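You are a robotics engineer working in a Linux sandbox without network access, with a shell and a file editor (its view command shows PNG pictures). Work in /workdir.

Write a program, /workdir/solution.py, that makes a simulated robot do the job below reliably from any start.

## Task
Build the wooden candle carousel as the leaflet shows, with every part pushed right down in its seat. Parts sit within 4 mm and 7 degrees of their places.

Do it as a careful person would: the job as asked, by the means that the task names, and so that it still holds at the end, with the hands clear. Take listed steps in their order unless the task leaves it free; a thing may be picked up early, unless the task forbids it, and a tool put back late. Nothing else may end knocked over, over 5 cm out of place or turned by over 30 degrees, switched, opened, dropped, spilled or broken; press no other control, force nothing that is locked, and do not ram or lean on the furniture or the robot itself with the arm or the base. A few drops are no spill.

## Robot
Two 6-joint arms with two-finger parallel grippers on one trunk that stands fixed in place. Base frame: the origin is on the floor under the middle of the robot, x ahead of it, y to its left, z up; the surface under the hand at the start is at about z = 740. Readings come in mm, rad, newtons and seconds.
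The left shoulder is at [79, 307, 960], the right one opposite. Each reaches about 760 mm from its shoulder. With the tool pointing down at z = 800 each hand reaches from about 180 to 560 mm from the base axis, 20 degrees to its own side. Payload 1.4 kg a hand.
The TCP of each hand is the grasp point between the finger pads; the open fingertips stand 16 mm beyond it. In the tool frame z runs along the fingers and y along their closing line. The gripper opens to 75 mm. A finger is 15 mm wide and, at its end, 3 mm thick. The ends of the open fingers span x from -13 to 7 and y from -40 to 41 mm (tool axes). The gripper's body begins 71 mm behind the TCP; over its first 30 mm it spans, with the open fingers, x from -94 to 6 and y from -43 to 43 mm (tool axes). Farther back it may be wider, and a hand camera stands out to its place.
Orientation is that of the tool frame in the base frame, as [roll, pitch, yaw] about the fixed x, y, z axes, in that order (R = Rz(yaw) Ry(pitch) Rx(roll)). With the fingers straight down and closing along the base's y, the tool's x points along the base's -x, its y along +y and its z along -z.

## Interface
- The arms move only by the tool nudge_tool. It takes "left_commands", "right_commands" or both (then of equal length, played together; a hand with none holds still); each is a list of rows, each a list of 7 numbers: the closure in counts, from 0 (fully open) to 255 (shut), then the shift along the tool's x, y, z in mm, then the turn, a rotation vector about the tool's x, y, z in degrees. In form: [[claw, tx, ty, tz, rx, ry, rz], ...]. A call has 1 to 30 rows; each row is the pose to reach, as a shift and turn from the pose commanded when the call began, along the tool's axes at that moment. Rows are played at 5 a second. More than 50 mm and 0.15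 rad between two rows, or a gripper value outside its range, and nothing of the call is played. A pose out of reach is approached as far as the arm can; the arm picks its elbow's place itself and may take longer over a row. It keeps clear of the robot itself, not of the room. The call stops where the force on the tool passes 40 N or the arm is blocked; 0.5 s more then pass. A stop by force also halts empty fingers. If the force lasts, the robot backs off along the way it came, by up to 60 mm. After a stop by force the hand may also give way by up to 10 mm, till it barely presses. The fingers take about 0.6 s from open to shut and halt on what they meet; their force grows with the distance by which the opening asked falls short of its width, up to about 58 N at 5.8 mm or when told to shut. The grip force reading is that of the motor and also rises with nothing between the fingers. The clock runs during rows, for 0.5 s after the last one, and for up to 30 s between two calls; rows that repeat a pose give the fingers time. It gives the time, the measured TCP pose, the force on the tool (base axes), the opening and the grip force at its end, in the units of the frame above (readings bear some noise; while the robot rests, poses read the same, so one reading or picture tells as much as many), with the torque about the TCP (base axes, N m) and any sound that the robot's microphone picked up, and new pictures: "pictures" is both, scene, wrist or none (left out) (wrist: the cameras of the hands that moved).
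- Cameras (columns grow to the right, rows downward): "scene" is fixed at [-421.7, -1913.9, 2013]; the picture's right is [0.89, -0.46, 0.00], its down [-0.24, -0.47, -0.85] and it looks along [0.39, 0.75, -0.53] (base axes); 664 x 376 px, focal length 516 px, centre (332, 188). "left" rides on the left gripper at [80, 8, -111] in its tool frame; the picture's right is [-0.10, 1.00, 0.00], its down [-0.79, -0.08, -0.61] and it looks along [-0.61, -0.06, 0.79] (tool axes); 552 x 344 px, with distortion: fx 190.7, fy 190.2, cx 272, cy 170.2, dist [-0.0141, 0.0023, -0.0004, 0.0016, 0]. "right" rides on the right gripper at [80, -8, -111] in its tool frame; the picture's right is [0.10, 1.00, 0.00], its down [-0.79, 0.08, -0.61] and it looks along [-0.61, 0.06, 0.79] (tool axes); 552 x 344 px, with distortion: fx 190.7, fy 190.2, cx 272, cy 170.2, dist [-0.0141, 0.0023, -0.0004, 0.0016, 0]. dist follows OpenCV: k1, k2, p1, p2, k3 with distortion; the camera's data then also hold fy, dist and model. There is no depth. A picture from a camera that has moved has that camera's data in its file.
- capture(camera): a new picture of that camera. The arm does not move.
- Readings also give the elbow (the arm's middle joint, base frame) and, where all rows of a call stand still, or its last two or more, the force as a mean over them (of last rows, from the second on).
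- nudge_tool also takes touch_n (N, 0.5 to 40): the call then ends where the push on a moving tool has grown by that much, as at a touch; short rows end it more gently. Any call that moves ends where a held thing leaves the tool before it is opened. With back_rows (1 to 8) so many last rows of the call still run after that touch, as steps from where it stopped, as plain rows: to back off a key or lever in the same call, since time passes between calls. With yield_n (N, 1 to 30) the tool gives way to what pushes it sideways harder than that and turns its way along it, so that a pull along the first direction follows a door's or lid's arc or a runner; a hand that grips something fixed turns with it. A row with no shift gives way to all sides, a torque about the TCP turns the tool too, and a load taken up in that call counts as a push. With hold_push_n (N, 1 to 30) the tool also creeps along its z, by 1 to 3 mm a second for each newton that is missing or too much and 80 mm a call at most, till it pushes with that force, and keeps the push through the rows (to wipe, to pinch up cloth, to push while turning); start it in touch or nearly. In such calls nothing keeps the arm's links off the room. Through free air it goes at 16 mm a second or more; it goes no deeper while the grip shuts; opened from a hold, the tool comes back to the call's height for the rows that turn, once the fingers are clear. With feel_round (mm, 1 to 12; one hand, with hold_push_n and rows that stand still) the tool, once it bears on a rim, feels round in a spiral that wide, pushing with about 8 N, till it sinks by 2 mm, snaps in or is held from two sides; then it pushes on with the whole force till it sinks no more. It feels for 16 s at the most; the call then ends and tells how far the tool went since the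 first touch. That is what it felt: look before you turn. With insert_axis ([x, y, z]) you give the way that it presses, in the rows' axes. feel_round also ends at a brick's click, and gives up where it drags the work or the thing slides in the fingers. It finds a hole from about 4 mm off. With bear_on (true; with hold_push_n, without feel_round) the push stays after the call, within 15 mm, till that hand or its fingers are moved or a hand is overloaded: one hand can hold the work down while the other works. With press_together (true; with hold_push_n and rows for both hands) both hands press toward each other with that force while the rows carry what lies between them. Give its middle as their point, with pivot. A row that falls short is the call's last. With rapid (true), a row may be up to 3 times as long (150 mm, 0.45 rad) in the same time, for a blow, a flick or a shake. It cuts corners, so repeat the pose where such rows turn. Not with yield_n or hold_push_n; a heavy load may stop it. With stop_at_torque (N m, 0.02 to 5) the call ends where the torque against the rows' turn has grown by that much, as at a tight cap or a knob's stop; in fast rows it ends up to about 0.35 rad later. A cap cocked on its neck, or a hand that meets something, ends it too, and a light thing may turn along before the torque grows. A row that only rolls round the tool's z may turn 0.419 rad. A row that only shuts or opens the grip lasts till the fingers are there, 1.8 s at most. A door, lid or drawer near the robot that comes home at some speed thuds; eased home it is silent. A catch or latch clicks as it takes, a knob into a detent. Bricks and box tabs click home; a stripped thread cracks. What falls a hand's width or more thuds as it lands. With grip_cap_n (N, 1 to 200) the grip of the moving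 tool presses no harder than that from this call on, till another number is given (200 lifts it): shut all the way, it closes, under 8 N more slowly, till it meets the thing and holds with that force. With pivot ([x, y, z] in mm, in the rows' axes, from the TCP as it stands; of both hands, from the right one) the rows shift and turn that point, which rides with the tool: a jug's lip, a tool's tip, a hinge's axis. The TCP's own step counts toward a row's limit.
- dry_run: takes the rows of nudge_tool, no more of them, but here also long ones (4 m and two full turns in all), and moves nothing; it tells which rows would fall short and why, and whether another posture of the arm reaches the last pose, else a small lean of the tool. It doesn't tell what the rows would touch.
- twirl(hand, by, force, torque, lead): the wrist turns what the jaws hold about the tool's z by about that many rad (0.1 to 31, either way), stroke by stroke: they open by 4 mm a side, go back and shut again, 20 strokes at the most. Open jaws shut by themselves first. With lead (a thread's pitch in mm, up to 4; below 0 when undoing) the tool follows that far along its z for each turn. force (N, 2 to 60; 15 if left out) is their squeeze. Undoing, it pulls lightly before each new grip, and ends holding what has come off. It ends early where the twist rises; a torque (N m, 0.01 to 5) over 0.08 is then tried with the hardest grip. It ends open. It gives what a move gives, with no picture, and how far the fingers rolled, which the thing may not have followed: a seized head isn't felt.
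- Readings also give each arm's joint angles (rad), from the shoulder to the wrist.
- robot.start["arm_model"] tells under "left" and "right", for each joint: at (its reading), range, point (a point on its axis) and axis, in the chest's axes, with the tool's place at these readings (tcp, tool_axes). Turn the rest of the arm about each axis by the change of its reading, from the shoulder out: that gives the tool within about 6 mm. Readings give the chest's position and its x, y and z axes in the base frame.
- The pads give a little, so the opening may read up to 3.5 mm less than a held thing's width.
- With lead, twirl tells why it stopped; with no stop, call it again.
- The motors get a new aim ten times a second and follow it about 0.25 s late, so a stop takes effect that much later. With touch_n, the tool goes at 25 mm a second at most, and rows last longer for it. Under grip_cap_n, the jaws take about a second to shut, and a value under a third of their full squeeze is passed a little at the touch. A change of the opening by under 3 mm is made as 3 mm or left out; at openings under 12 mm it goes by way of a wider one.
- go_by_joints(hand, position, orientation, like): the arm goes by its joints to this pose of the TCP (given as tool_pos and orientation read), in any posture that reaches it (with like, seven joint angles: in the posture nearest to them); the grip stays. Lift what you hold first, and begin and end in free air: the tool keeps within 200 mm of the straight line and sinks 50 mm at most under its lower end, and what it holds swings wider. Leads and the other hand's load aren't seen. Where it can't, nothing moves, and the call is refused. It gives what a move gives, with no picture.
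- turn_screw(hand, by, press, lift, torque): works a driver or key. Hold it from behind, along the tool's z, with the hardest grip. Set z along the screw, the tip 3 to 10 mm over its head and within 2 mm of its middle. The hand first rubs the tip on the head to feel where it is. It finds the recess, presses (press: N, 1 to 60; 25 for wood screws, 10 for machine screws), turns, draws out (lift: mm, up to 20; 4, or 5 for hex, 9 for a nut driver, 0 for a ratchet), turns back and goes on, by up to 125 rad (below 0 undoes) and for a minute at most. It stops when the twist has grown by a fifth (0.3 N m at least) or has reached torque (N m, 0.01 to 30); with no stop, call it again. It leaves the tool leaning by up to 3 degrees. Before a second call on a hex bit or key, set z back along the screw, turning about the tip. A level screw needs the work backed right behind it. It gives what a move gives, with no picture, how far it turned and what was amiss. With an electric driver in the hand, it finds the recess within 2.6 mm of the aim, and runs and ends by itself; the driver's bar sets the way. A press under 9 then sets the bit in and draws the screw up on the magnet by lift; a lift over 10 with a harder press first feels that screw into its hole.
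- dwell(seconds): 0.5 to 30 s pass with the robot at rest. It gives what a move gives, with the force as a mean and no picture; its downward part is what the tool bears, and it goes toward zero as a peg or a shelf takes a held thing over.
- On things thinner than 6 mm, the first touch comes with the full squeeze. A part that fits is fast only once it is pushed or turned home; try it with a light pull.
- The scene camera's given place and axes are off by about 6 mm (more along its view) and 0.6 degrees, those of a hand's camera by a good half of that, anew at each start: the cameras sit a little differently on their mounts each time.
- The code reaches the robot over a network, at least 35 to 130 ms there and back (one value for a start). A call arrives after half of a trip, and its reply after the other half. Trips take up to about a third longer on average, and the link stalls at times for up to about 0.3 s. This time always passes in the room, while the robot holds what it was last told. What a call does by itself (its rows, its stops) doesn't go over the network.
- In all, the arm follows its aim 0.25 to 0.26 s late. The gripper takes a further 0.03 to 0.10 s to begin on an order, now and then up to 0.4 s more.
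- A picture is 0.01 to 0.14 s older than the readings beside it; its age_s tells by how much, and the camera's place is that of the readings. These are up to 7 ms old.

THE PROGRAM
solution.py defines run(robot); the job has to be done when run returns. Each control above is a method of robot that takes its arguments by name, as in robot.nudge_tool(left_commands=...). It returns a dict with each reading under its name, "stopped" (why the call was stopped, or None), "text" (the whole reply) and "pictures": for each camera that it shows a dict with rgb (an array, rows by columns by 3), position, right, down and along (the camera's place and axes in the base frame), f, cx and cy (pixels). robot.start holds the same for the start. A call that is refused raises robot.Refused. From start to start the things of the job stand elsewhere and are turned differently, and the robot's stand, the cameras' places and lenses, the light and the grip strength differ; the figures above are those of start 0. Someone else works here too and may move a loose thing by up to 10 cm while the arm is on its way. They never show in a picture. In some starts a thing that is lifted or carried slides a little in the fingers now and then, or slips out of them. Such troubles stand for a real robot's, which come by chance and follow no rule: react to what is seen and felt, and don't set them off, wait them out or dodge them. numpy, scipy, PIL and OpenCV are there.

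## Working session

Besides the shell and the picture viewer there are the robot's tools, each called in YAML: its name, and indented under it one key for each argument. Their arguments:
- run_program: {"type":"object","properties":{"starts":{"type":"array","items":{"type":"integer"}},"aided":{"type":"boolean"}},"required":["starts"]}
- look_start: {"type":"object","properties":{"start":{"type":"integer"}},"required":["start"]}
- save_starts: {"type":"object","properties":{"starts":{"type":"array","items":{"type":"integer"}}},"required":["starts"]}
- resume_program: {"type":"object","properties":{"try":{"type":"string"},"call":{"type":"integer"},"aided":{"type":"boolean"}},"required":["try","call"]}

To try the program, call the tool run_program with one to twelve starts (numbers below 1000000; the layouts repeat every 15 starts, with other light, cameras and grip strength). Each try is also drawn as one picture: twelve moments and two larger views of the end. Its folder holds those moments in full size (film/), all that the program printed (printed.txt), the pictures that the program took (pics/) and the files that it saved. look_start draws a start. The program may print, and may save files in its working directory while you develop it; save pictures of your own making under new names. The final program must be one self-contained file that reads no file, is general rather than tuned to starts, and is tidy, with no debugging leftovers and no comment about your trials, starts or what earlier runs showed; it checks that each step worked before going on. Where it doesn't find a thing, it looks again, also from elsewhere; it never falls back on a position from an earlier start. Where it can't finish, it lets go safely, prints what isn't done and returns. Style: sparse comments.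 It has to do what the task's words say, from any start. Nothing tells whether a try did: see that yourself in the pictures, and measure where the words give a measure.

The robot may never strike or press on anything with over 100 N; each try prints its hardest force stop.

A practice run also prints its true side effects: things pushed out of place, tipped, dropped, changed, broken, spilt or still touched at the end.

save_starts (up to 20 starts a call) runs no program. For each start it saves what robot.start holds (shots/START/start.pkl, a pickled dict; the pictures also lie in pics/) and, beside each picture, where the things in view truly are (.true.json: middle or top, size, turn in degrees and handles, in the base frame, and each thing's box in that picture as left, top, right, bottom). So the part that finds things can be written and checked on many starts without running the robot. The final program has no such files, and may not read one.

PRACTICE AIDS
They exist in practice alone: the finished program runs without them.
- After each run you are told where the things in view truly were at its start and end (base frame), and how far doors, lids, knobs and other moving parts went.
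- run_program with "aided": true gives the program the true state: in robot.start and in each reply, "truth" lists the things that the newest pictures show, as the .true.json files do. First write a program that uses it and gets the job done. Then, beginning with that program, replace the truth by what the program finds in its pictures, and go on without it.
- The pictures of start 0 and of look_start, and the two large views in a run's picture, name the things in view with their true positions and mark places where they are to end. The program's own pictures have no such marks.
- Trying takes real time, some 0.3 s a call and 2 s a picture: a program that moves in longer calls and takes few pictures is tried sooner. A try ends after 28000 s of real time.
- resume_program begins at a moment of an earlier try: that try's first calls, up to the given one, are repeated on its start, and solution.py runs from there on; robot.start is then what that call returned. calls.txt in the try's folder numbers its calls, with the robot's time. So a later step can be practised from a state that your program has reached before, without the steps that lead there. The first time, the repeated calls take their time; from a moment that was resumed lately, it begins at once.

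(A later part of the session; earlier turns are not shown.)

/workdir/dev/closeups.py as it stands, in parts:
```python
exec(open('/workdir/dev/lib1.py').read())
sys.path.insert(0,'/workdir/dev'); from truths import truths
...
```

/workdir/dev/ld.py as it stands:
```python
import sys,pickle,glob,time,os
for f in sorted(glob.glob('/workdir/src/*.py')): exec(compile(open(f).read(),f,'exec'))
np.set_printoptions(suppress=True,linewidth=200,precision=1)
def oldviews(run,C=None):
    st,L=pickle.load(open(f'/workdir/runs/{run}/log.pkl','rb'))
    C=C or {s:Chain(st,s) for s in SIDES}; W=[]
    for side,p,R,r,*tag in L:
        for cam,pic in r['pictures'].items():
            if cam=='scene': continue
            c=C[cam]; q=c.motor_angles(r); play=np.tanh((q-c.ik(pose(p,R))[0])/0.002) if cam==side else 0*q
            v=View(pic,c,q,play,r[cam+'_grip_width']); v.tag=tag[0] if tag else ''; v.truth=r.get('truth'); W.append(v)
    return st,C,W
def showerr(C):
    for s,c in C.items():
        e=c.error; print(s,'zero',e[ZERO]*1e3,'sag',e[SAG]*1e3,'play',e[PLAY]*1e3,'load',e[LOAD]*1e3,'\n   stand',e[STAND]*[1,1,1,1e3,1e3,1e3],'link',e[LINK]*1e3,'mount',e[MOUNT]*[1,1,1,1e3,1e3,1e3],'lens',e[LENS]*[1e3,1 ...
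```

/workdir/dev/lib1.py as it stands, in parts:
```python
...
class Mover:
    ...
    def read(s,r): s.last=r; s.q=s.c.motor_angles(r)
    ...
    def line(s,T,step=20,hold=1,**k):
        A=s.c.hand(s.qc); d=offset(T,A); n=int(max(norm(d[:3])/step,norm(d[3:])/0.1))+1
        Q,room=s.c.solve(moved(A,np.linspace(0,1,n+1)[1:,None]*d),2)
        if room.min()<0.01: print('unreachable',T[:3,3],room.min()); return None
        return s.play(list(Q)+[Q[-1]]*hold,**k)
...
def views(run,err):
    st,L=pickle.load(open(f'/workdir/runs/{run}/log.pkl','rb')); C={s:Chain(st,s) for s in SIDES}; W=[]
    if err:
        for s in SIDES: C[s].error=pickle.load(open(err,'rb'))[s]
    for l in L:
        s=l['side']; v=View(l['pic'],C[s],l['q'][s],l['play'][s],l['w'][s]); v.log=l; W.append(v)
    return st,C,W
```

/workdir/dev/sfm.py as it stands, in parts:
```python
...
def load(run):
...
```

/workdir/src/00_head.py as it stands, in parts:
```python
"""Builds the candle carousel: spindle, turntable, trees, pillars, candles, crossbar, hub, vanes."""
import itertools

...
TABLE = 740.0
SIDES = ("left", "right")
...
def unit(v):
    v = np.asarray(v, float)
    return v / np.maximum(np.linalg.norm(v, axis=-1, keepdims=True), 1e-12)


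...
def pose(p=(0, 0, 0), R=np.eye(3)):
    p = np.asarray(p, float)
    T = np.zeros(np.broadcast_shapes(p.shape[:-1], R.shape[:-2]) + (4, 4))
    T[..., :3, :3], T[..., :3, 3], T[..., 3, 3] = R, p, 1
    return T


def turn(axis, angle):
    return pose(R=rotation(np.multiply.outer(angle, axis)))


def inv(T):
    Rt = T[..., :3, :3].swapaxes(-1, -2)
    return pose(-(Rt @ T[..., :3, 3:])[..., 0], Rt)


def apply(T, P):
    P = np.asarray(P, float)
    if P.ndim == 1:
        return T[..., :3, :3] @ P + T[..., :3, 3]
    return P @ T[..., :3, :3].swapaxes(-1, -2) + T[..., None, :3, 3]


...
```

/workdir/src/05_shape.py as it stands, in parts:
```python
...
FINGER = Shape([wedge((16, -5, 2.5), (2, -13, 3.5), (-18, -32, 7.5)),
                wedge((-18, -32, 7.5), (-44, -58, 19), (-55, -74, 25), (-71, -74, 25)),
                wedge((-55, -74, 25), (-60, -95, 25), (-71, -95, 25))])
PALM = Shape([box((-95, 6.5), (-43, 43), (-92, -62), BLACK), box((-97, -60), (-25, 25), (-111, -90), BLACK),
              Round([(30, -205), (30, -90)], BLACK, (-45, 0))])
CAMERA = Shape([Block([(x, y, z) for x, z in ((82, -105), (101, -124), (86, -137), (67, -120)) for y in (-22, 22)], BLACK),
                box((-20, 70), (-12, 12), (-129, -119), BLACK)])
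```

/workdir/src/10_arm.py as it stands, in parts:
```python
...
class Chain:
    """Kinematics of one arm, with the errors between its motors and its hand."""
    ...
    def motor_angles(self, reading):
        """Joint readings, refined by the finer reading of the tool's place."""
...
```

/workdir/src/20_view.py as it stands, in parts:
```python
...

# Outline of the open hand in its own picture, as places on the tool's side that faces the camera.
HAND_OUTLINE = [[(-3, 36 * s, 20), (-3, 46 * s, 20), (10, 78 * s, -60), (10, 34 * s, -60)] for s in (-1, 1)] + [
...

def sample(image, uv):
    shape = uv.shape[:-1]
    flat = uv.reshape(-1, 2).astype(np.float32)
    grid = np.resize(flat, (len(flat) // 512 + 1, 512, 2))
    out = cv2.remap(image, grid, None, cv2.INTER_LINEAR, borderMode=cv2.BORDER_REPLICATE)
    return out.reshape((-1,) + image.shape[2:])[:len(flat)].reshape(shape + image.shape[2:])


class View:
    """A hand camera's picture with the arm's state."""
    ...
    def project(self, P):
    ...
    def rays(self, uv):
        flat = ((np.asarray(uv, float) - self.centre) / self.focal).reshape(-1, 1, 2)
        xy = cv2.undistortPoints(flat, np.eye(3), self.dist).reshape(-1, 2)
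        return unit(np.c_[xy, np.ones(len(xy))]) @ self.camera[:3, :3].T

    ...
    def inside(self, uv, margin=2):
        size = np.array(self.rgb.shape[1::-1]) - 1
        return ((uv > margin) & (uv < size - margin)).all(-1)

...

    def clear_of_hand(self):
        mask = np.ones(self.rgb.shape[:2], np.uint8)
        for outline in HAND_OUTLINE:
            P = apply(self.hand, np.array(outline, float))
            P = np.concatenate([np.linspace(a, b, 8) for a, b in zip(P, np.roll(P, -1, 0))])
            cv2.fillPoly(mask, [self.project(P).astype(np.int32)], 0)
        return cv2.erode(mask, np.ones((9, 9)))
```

View /workdir/v/a.png

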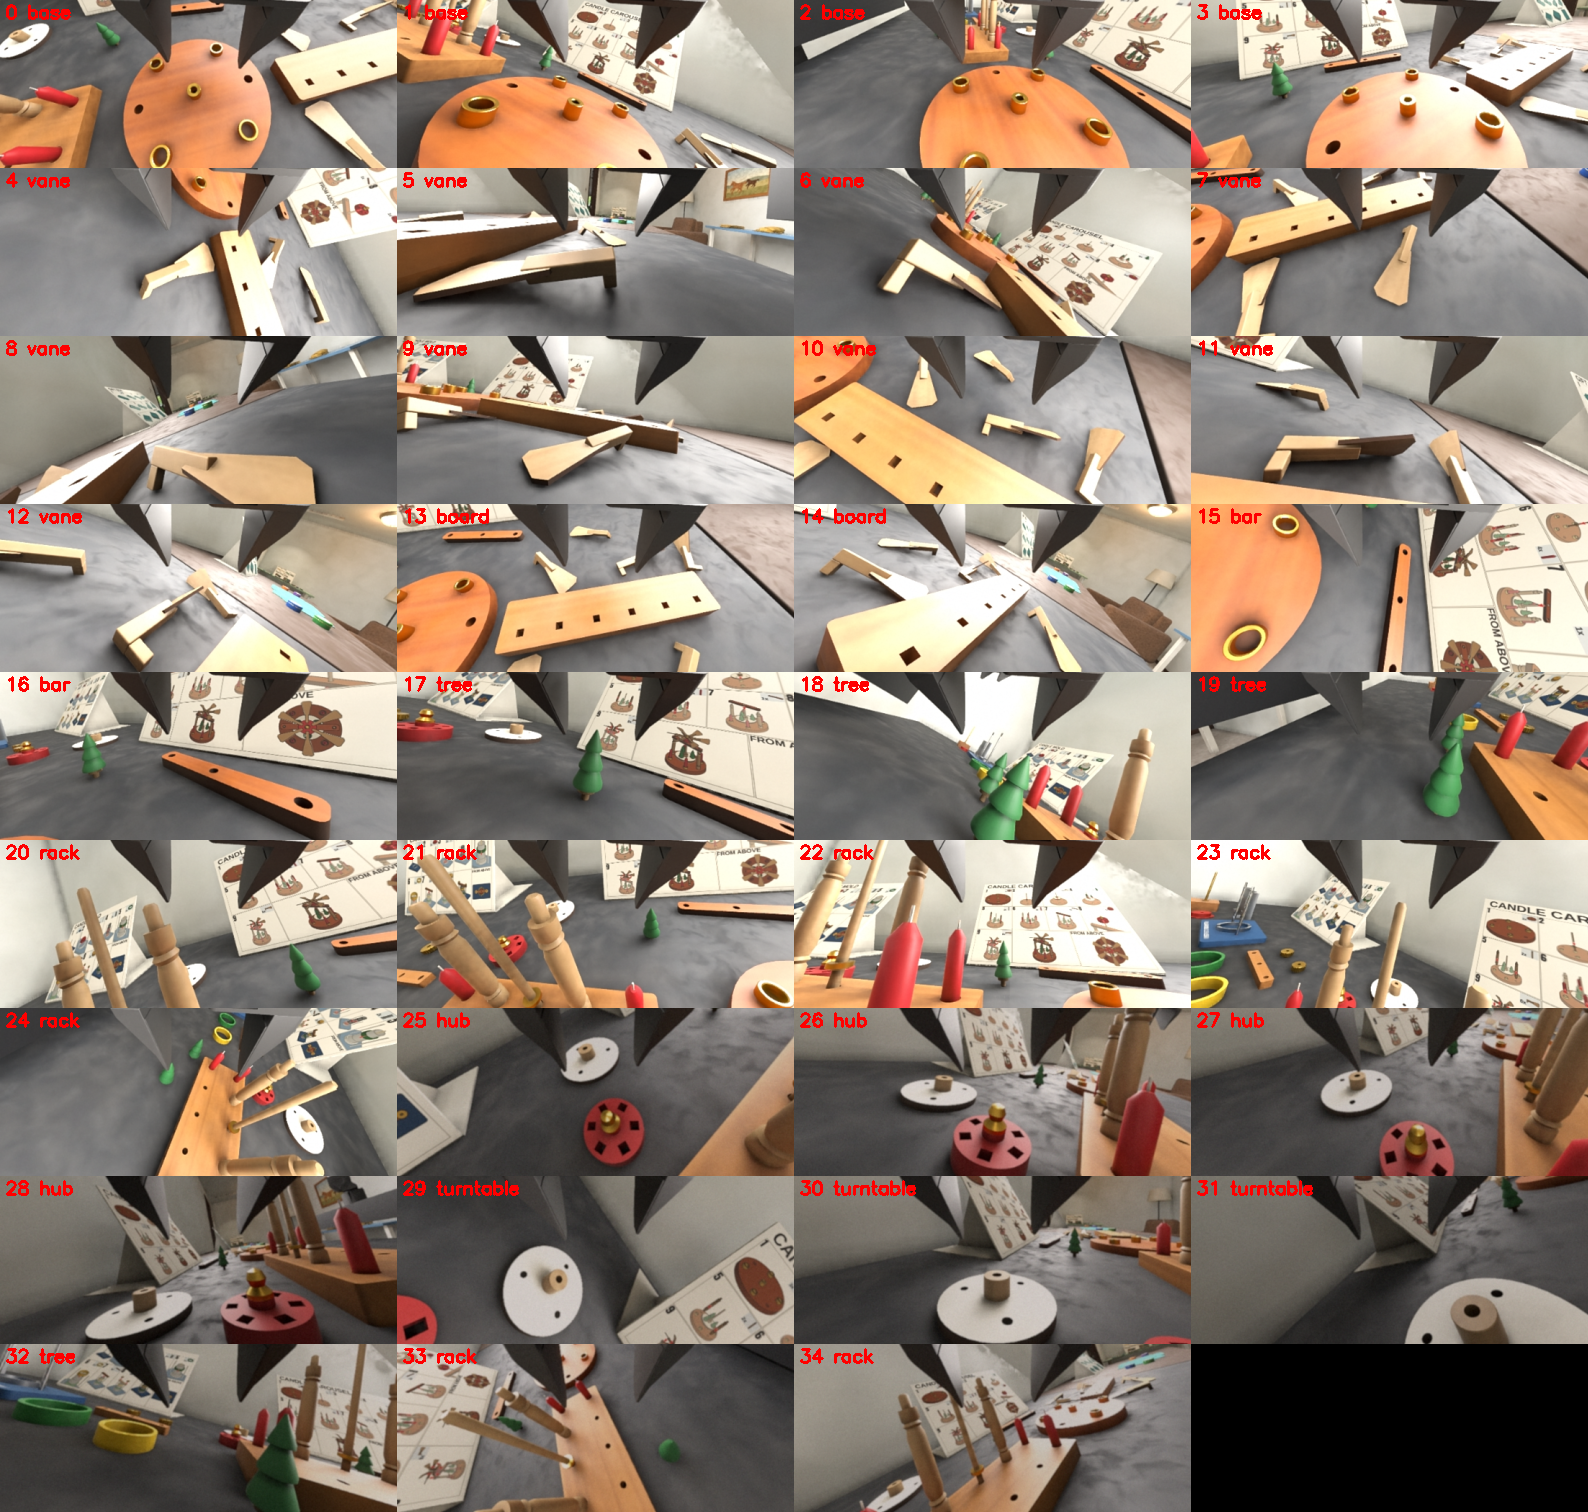

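```bash
cd /workdir; export OMP_NUM_THREADS=1 OPENBLAS_NUM_THREADS=1; cat > dev/rect.py <<'E'
exec(open('/workdir/dev/lib1.py').read())
def rect(v,O,ex,ey,w,h,sc=6,step=10,gain=1):
    us=np.arange(-w,w,1/sc); vs=np.arange(h[1],h[0],-1/sc)
    P=np.array(O)+us[None,:,None]*ex+vs[:,None,None]*ey
    im=cv2.remap(v.rgb,v.project(P).astype(np.float32),None,cv2.INTER_CUBIC)[...,::-1]
    im=np.clip(im*gain,0,255).astype(np.uint8).copy(); o=im.copy()
    for u in range(-int(w//step)*step,int(w)+1,step):
        x=int((u+w)*sc); cv2.line(o,(x,0),(x,9999),(255,0,0),1); cv2.putText(im,str(u),(x+2,12),0,.4,(255,255,0),1)
    for z in range(int(np.ceil(h[0]/step))*step,int(h[1])+1,step):
        y=int((h[1]-z)*sc); cv2.line(o,(0,y),(9999,y),(255,0,0),1); cv2.putText(im,str(z),(2,y-2),0,.4,(255,255,0),1)
    return cv2.addWeighted(im,.65,o,.35,0)
def side(v,xy,w,h,**k):
    d=unit(np.r_[np.array(xy)-v.eye[:2],0]); print('eye',v.eye-[*xy,740])
    return rect(v,[*xy,740],np.cross(d,UP),UP,w,h,**k)
def top(v,xyz,w,h=None,yaw=-90,**k):
    R=turn(UP,yaw*DEG)[:3,:3]; return rect(v,xyz,R[:,0],R[:,1],w,(-(h or w),h or w),**k)
def sheet(rows,f='/workdir/v/a.png'):
    R=[]
    for r in rows:
        H=max(i.shape[0] for i in r); R.append(np.hstack([np.pad(i,((0,H-i.shape[0]+4),(0,4),(0,0))) for i in r]))
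    Wd=max(r.shape[1] for r in R); cv2.imwrite(f,np.vstack([np.pad(r,((0,0),(0,Wd-r.shape[1]),(0,0))) for r in R]))
E
cat > dev/r1.py <<'E'
exec(open('/workdir/dev/rect.py').read())
st,C,W=views('008_start7','/workdir/runs/004_start7/err.pkl')
sheet([[side(W[17],(578,-67),20,(-5,70),sc=8),side(W[32],(354,194),20,(-5,70),sc=8,gain=1.8),side(W[22],(400,-36),18,(20,95),sc=8),side(W[20],(460,16),18,(95,170),sc=8),side(W[23],(457,68),18,(125,200),sc=8)],
 [side(W[28],(539,188),34,(-10,50),sc=8,gain=1.8),side(W[30],(654,151),20,(-10,50),sc=8,gain=1.6),side(W[1],(430,-208),20,(0,60),sc=8),side(W[22],(459,68),20,(20,80),sc=8)]])
E
python3 dev/r1.py
```

```text
eye [-99.2 -43.3  73.5]
eye [-84.   45.2  52.7]
eye [-51.5 -40.4  68.1]
eye [-68.6 -55.9 150.5]
eye [-79.7 -42.4 193.1]
eye [ 13.3 119.8  59.8]
eye [-53.3 123.9  75.6]
eye [-125.1  -30.6   97.7]
eye [-110.5 -144.4   68.1]
```

View /workdir/v/a.png

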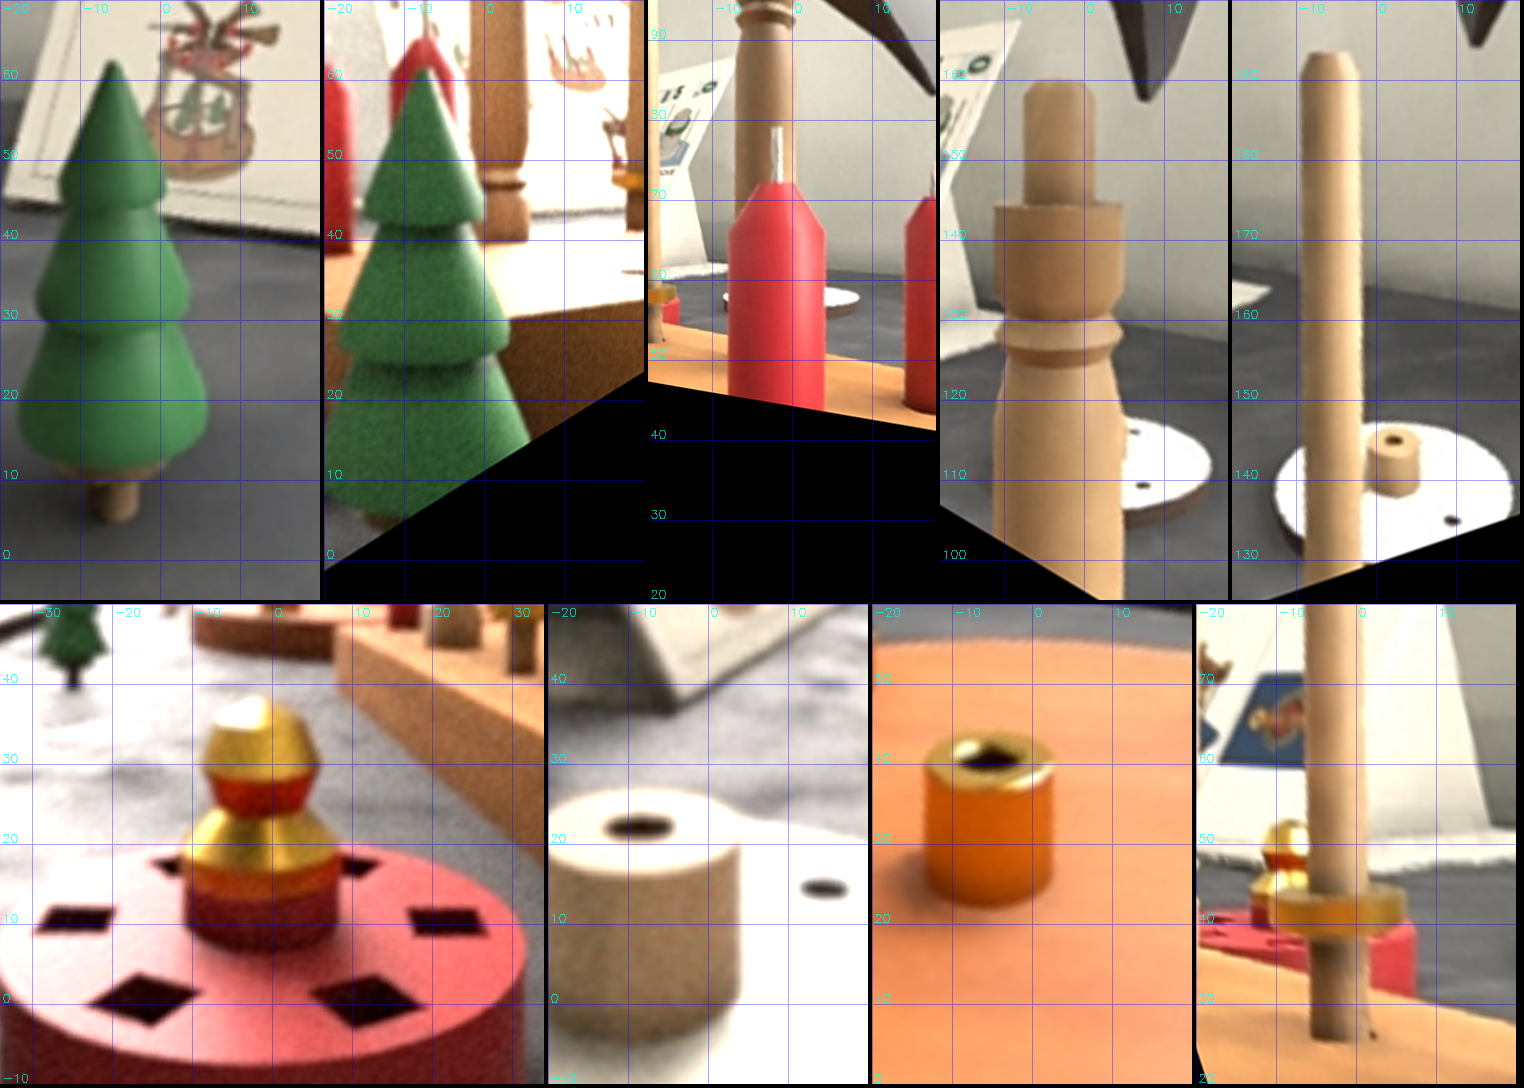

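```bash
cd /workdir; export OMP_NUM_THREADS=1 OPENBLAS_NUM_THREADS=1; cat > dev/r1.py <<'E'
exec(open('/workdir/dev/rect.py').read())
st,C,W=views('008_start7','/workdir/runs/004_start7/err.pkl')
sheet([[top(W[0],(432,-203,762),105,sc=3.2),top(W[25],(533,194,754),35,sc=6,gain=1.5),top(W[29],(652,160,748),55,sc=4.5,gain=1.2)],
 [top(W[13],(430,-470,762),165,60,sc=2.6),top(W[24],(430,75,766),135,70,sc=2.6)],[top(W[15],(638,-213,754),100,20,sc=5,yaw=-100)]])
def crop(i,x,y,w=150,h=110,s=3.4): return cv2.resize(W[i].rgb[::-1,::-1,::-1][y:y+h,x:x+w],None,fx=s,fy=s,interpolation=cv2.INTER_CUBIC)
sheet([[crop(5,15,190,300,110,3),crop(6,110,195,200,120,3)],[crop(8,195,235,240,108,3),crop(9,160,210,180,110,3),crop(7,240,175,80,125,3)],[crop(11,90,225,240,100,3),crop(12,140,190,190,150,3)]],'/workdir/v/b.png')
E
python3 dev/r1.py
```

```text
(no output)
```

View /workdir/v/a.png

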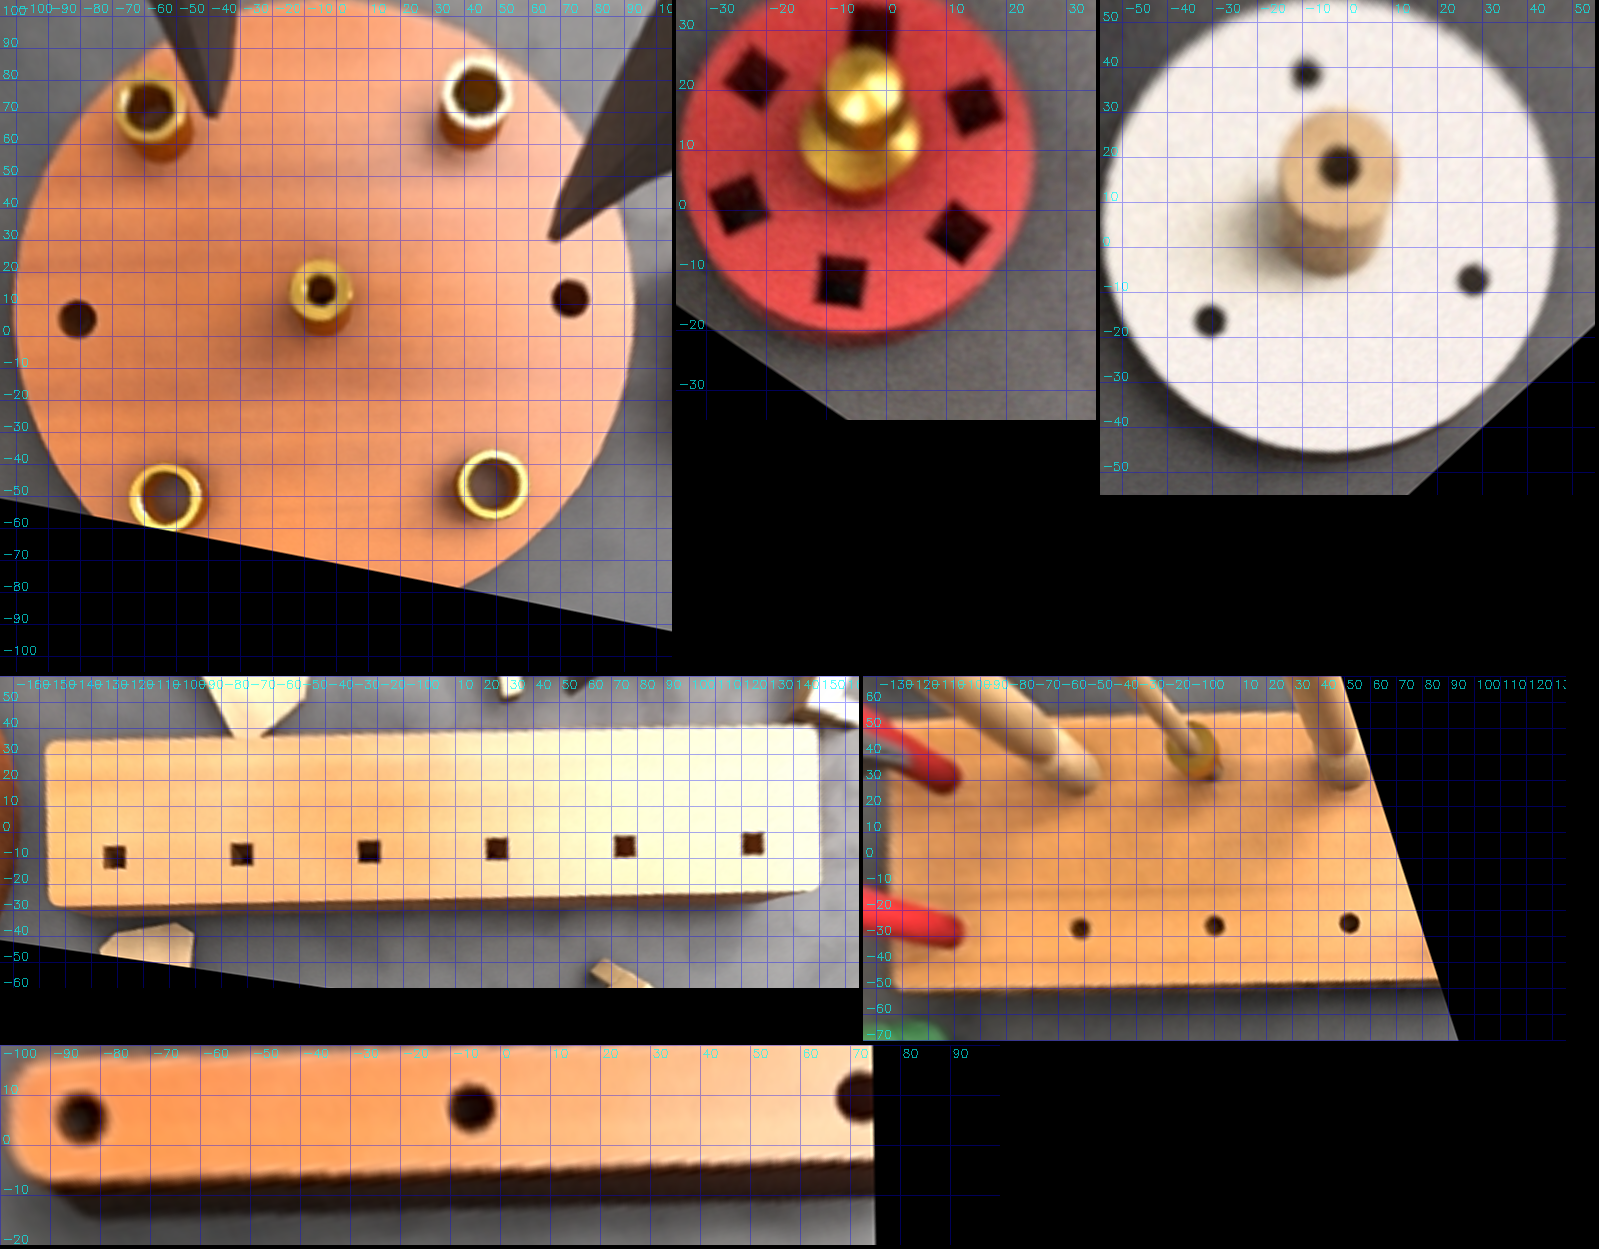

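View /workdir/v/b.png

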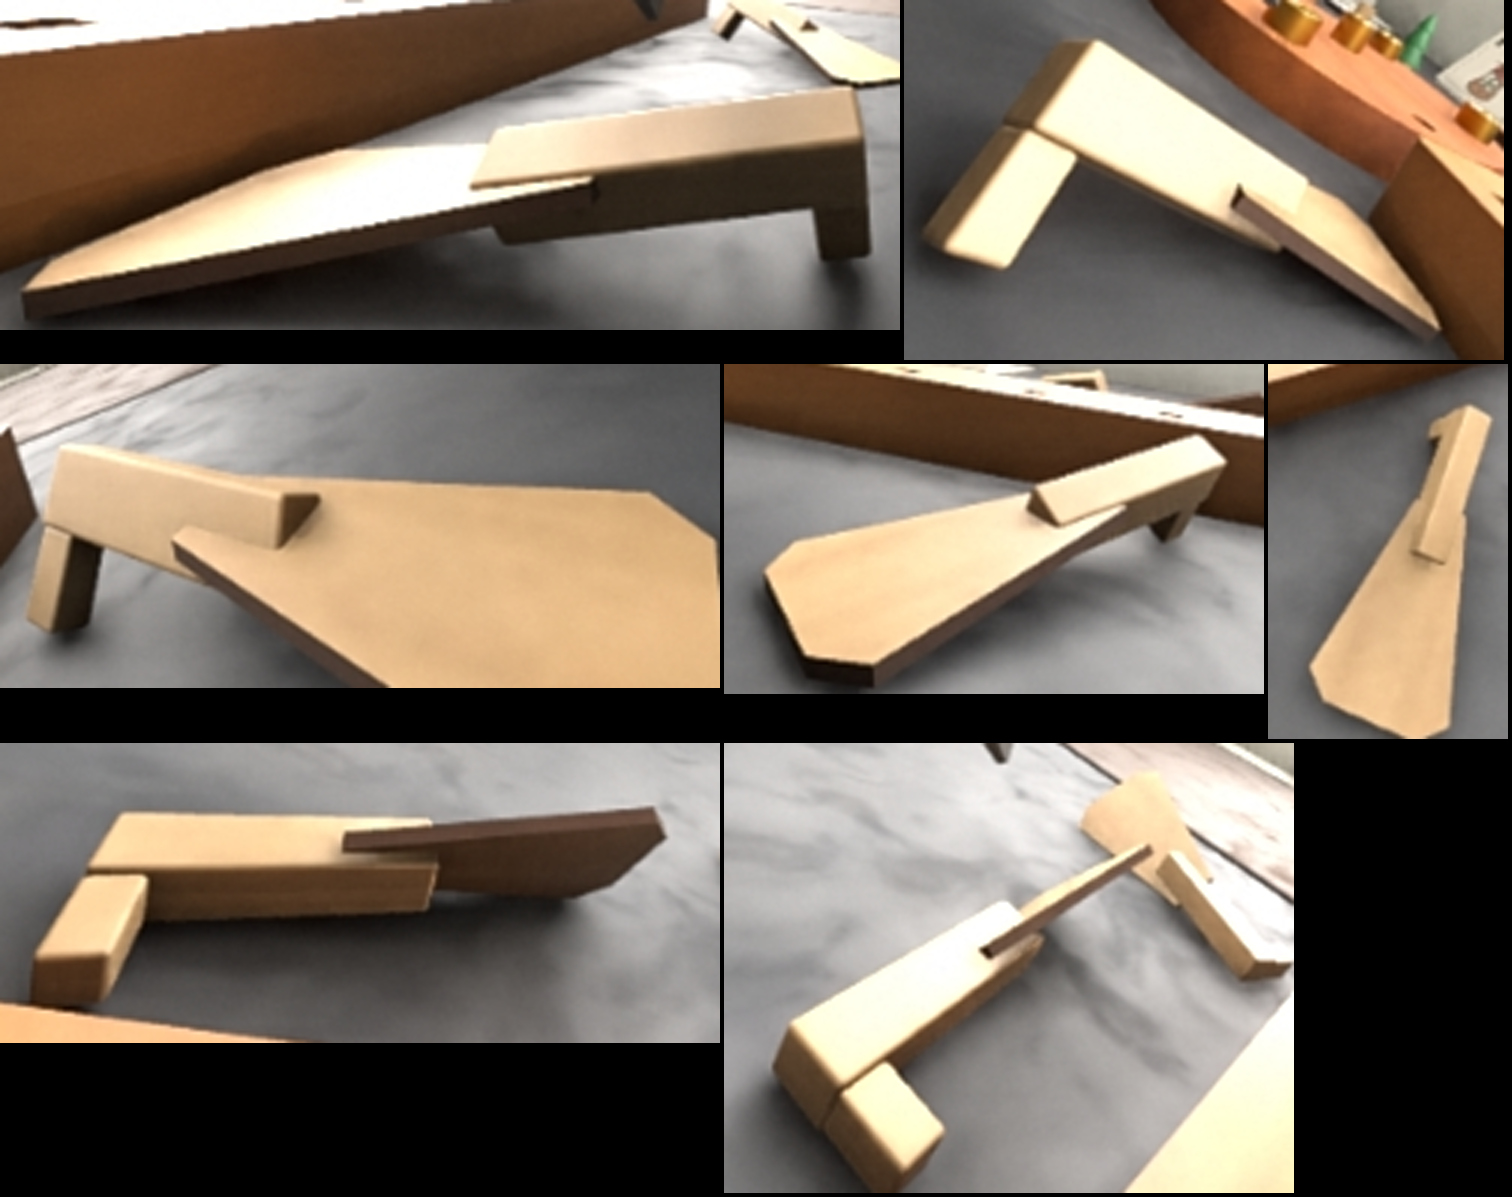

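```bash
cd /workdir; export OMP_NUM_THREADS=1 OPENBLAS_NUM_THREADS=1; python3 - <<'E'
import re
s=open('src/20_view.py').read()
a=s.index('# Outline of the open hand'); b=s.index('def sample')
s=s[:a]+s[b:]
a=s.index('    def clear_of_hand')
s=s[:a]+'''    def hand_bodies(self):
        return hand_bodies(self.hand, self.opening)[:3]

    def clear_of_hand(self):
        uv = np.stack(np.meshgrid(np.arange(0, self.rgb.shape[1], 4), np.arange(0, self.rgb.shape[0], 4)), -1)
        hidden = hides(self.hand_bodies(), self.eye, self.eye + 300 * self.rays(uv.reshape(-1, 2)), 3)
        mask = cv2.resize((~hidden).reshape(uv.shape[:2]).astype(np.uint8), self.rgb.shape[1::-1])
        return cv2.erode(mask, np.ones((11, 11)))

    @functools.cached_property
    def colours(self):
        """How much each pixel looks like wood, red, green, white and bare table."""
        image = cv2.GaussianBlur(self.rgb.astype(np.float32), (0, 0), 0.7)
        ground = np.stack(np.meshgrid(np.arange(180, 690, 12), np.arange(-640, 640, 12), TABLE), -1).reshape(-1, 3)
        uv = self.project(ground[~hides(self.hand_bodies(), self.eye, ground, 3)])
        seen = sample(image, np.r_[uv[self.inside(uv)], [self.centre]])
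        greyish = seen[np.ptp(seen, axis=1) <= np.quantile(np.ptp(seen, axis=1), 0.4)]
        table = np.clip(np.median(greyish, 0), 30, 170)
        r, g, b = np.moveaxis((image + 6) / (table + 6), -1, 0)
        light = (r + g + b) / 3
        red = ramp((r - 2 * g + b) / light, 0.25, 0.6) * ramp((r - g) / light, 0.25, 0.5)
        green = ramp((g - np.maximum(r, b)) / light, 0.06, 0.2)
        bright = np.maximum(ramp(light, 1.6, 2.1), ramp(image.min(2), 195, 235))
        warm = ramp((r - b) / light, 0.1, 0.26)
        wood = np.maximum(warm * (1 - red) * (1 - green) * ramp((g - b) / light, -0.02, 0.06), bright * 0.8)
        white = bright * (1 - ramp((r - b) / light, 0.2, 0.4))
        bare = (1 - ramp(np.maximum(abs(r - b), abs(g - (r + b) / 2)) / light, 0.08, 0.22)) * (1 - bright)
        return (np.dstack([wood, red, green, white, bare]) * 255).astype(np.uint8)

    @functools.cached_property
    def edges(self):
        """Strength and doubled direction of the edges, as two numbers a pixel."""
        image = cv2.GaussianBlur(self.rgb.astype(np.float32), (0, 0), 0.6)
        gx, gy = (cv2.Scharr(image, -1, *d) / 32 for d in ((1, 0), (0, 1)))
        xx, yy, xy = (gx * gx).sum(2), (gy * gy).sum(2), (gx * gy).sum(2)
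        return np.dstack([xx - yy, 2 * xy]) / (xx + yy + (0.1 * image.mean(2) + 6) ** 2)[..., None]
'''
s=s.replace('def sample(image, uv):','''def ramp(x, low, high):
    return np.clip((x - low) / (high - low), 0, 1)


def sample(image, uv, how=cv2.INTER_LINEAR):''').replace('None, cv2.INTER_LINEAR, border','None, how, border')
open('src/20_view.py','w').write(s)
s=open('src/00_head.py').read().replace('import itertools','import functools\nimport itertools'); open('src/00_head.py','w').write(s)
s=open('src/05_shape.py').read()
s+='''

def hand_bodies(T, opening):
    """Shapes and places of the two fingers, the palm and the camera."""
    half = pose([0, opening / 2, 0])
    return [(FINGER, T @ half), (FINGER, T @ np.diag([1, -1, 1, 1]) @ half), (PALM, T), (CAMERA, T)]


def hides(bodies, eye, P, margin):
    hidden = np.zeros(len(P), bool)
    for shape, T in bodies:
        back = inv(T)
        hidden |= shape.hides(apply(back, eye), apply(back, P), margin)
    return hidden
'''
open('src/05_shape.py','w').write(s)
E
cat > dev/r1.py <<'E'
exec(open('/workdir/dev/rect.py').read())
V=[]
for n in (0,1,2,3,5,8,9,11,13,14):
    st=pickle.load(open(f'/workdir/shots/{n}/start.pkl','rb')); s=SIDES[n%2]; c=Chain(st,s)
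    v=View(st['pictures'][s],c,c.motor_angles(st),0,75); V.append(v)
st,C,W=views('008_start7','/workdir/runs/004_start7/err.pkl'); V+=[W[i] for i in (1,13,22,26)]
def show(v):
    m=v.colours/255.; im=m@np.array([[0,150,230],[0,0,255],[0,220,0],[255,105,25],[70,70,70]])*(0.5+0.5*v.clear_of_hand()[...,None])
    return [cv2.resize(x[::-1,::-1][60:],None,fx=.72,fy=.72,interpolation=cv2.INTER_AREA) for x in (v.rgb[...,::-1],np.clip(im,0,255).astype(np.uint8))]
sheet([show(V[i])+show(V[i+1]) for i in range(0,len(V),2)])
E
python3 dev/r1.py
```

```text
(no output)
```

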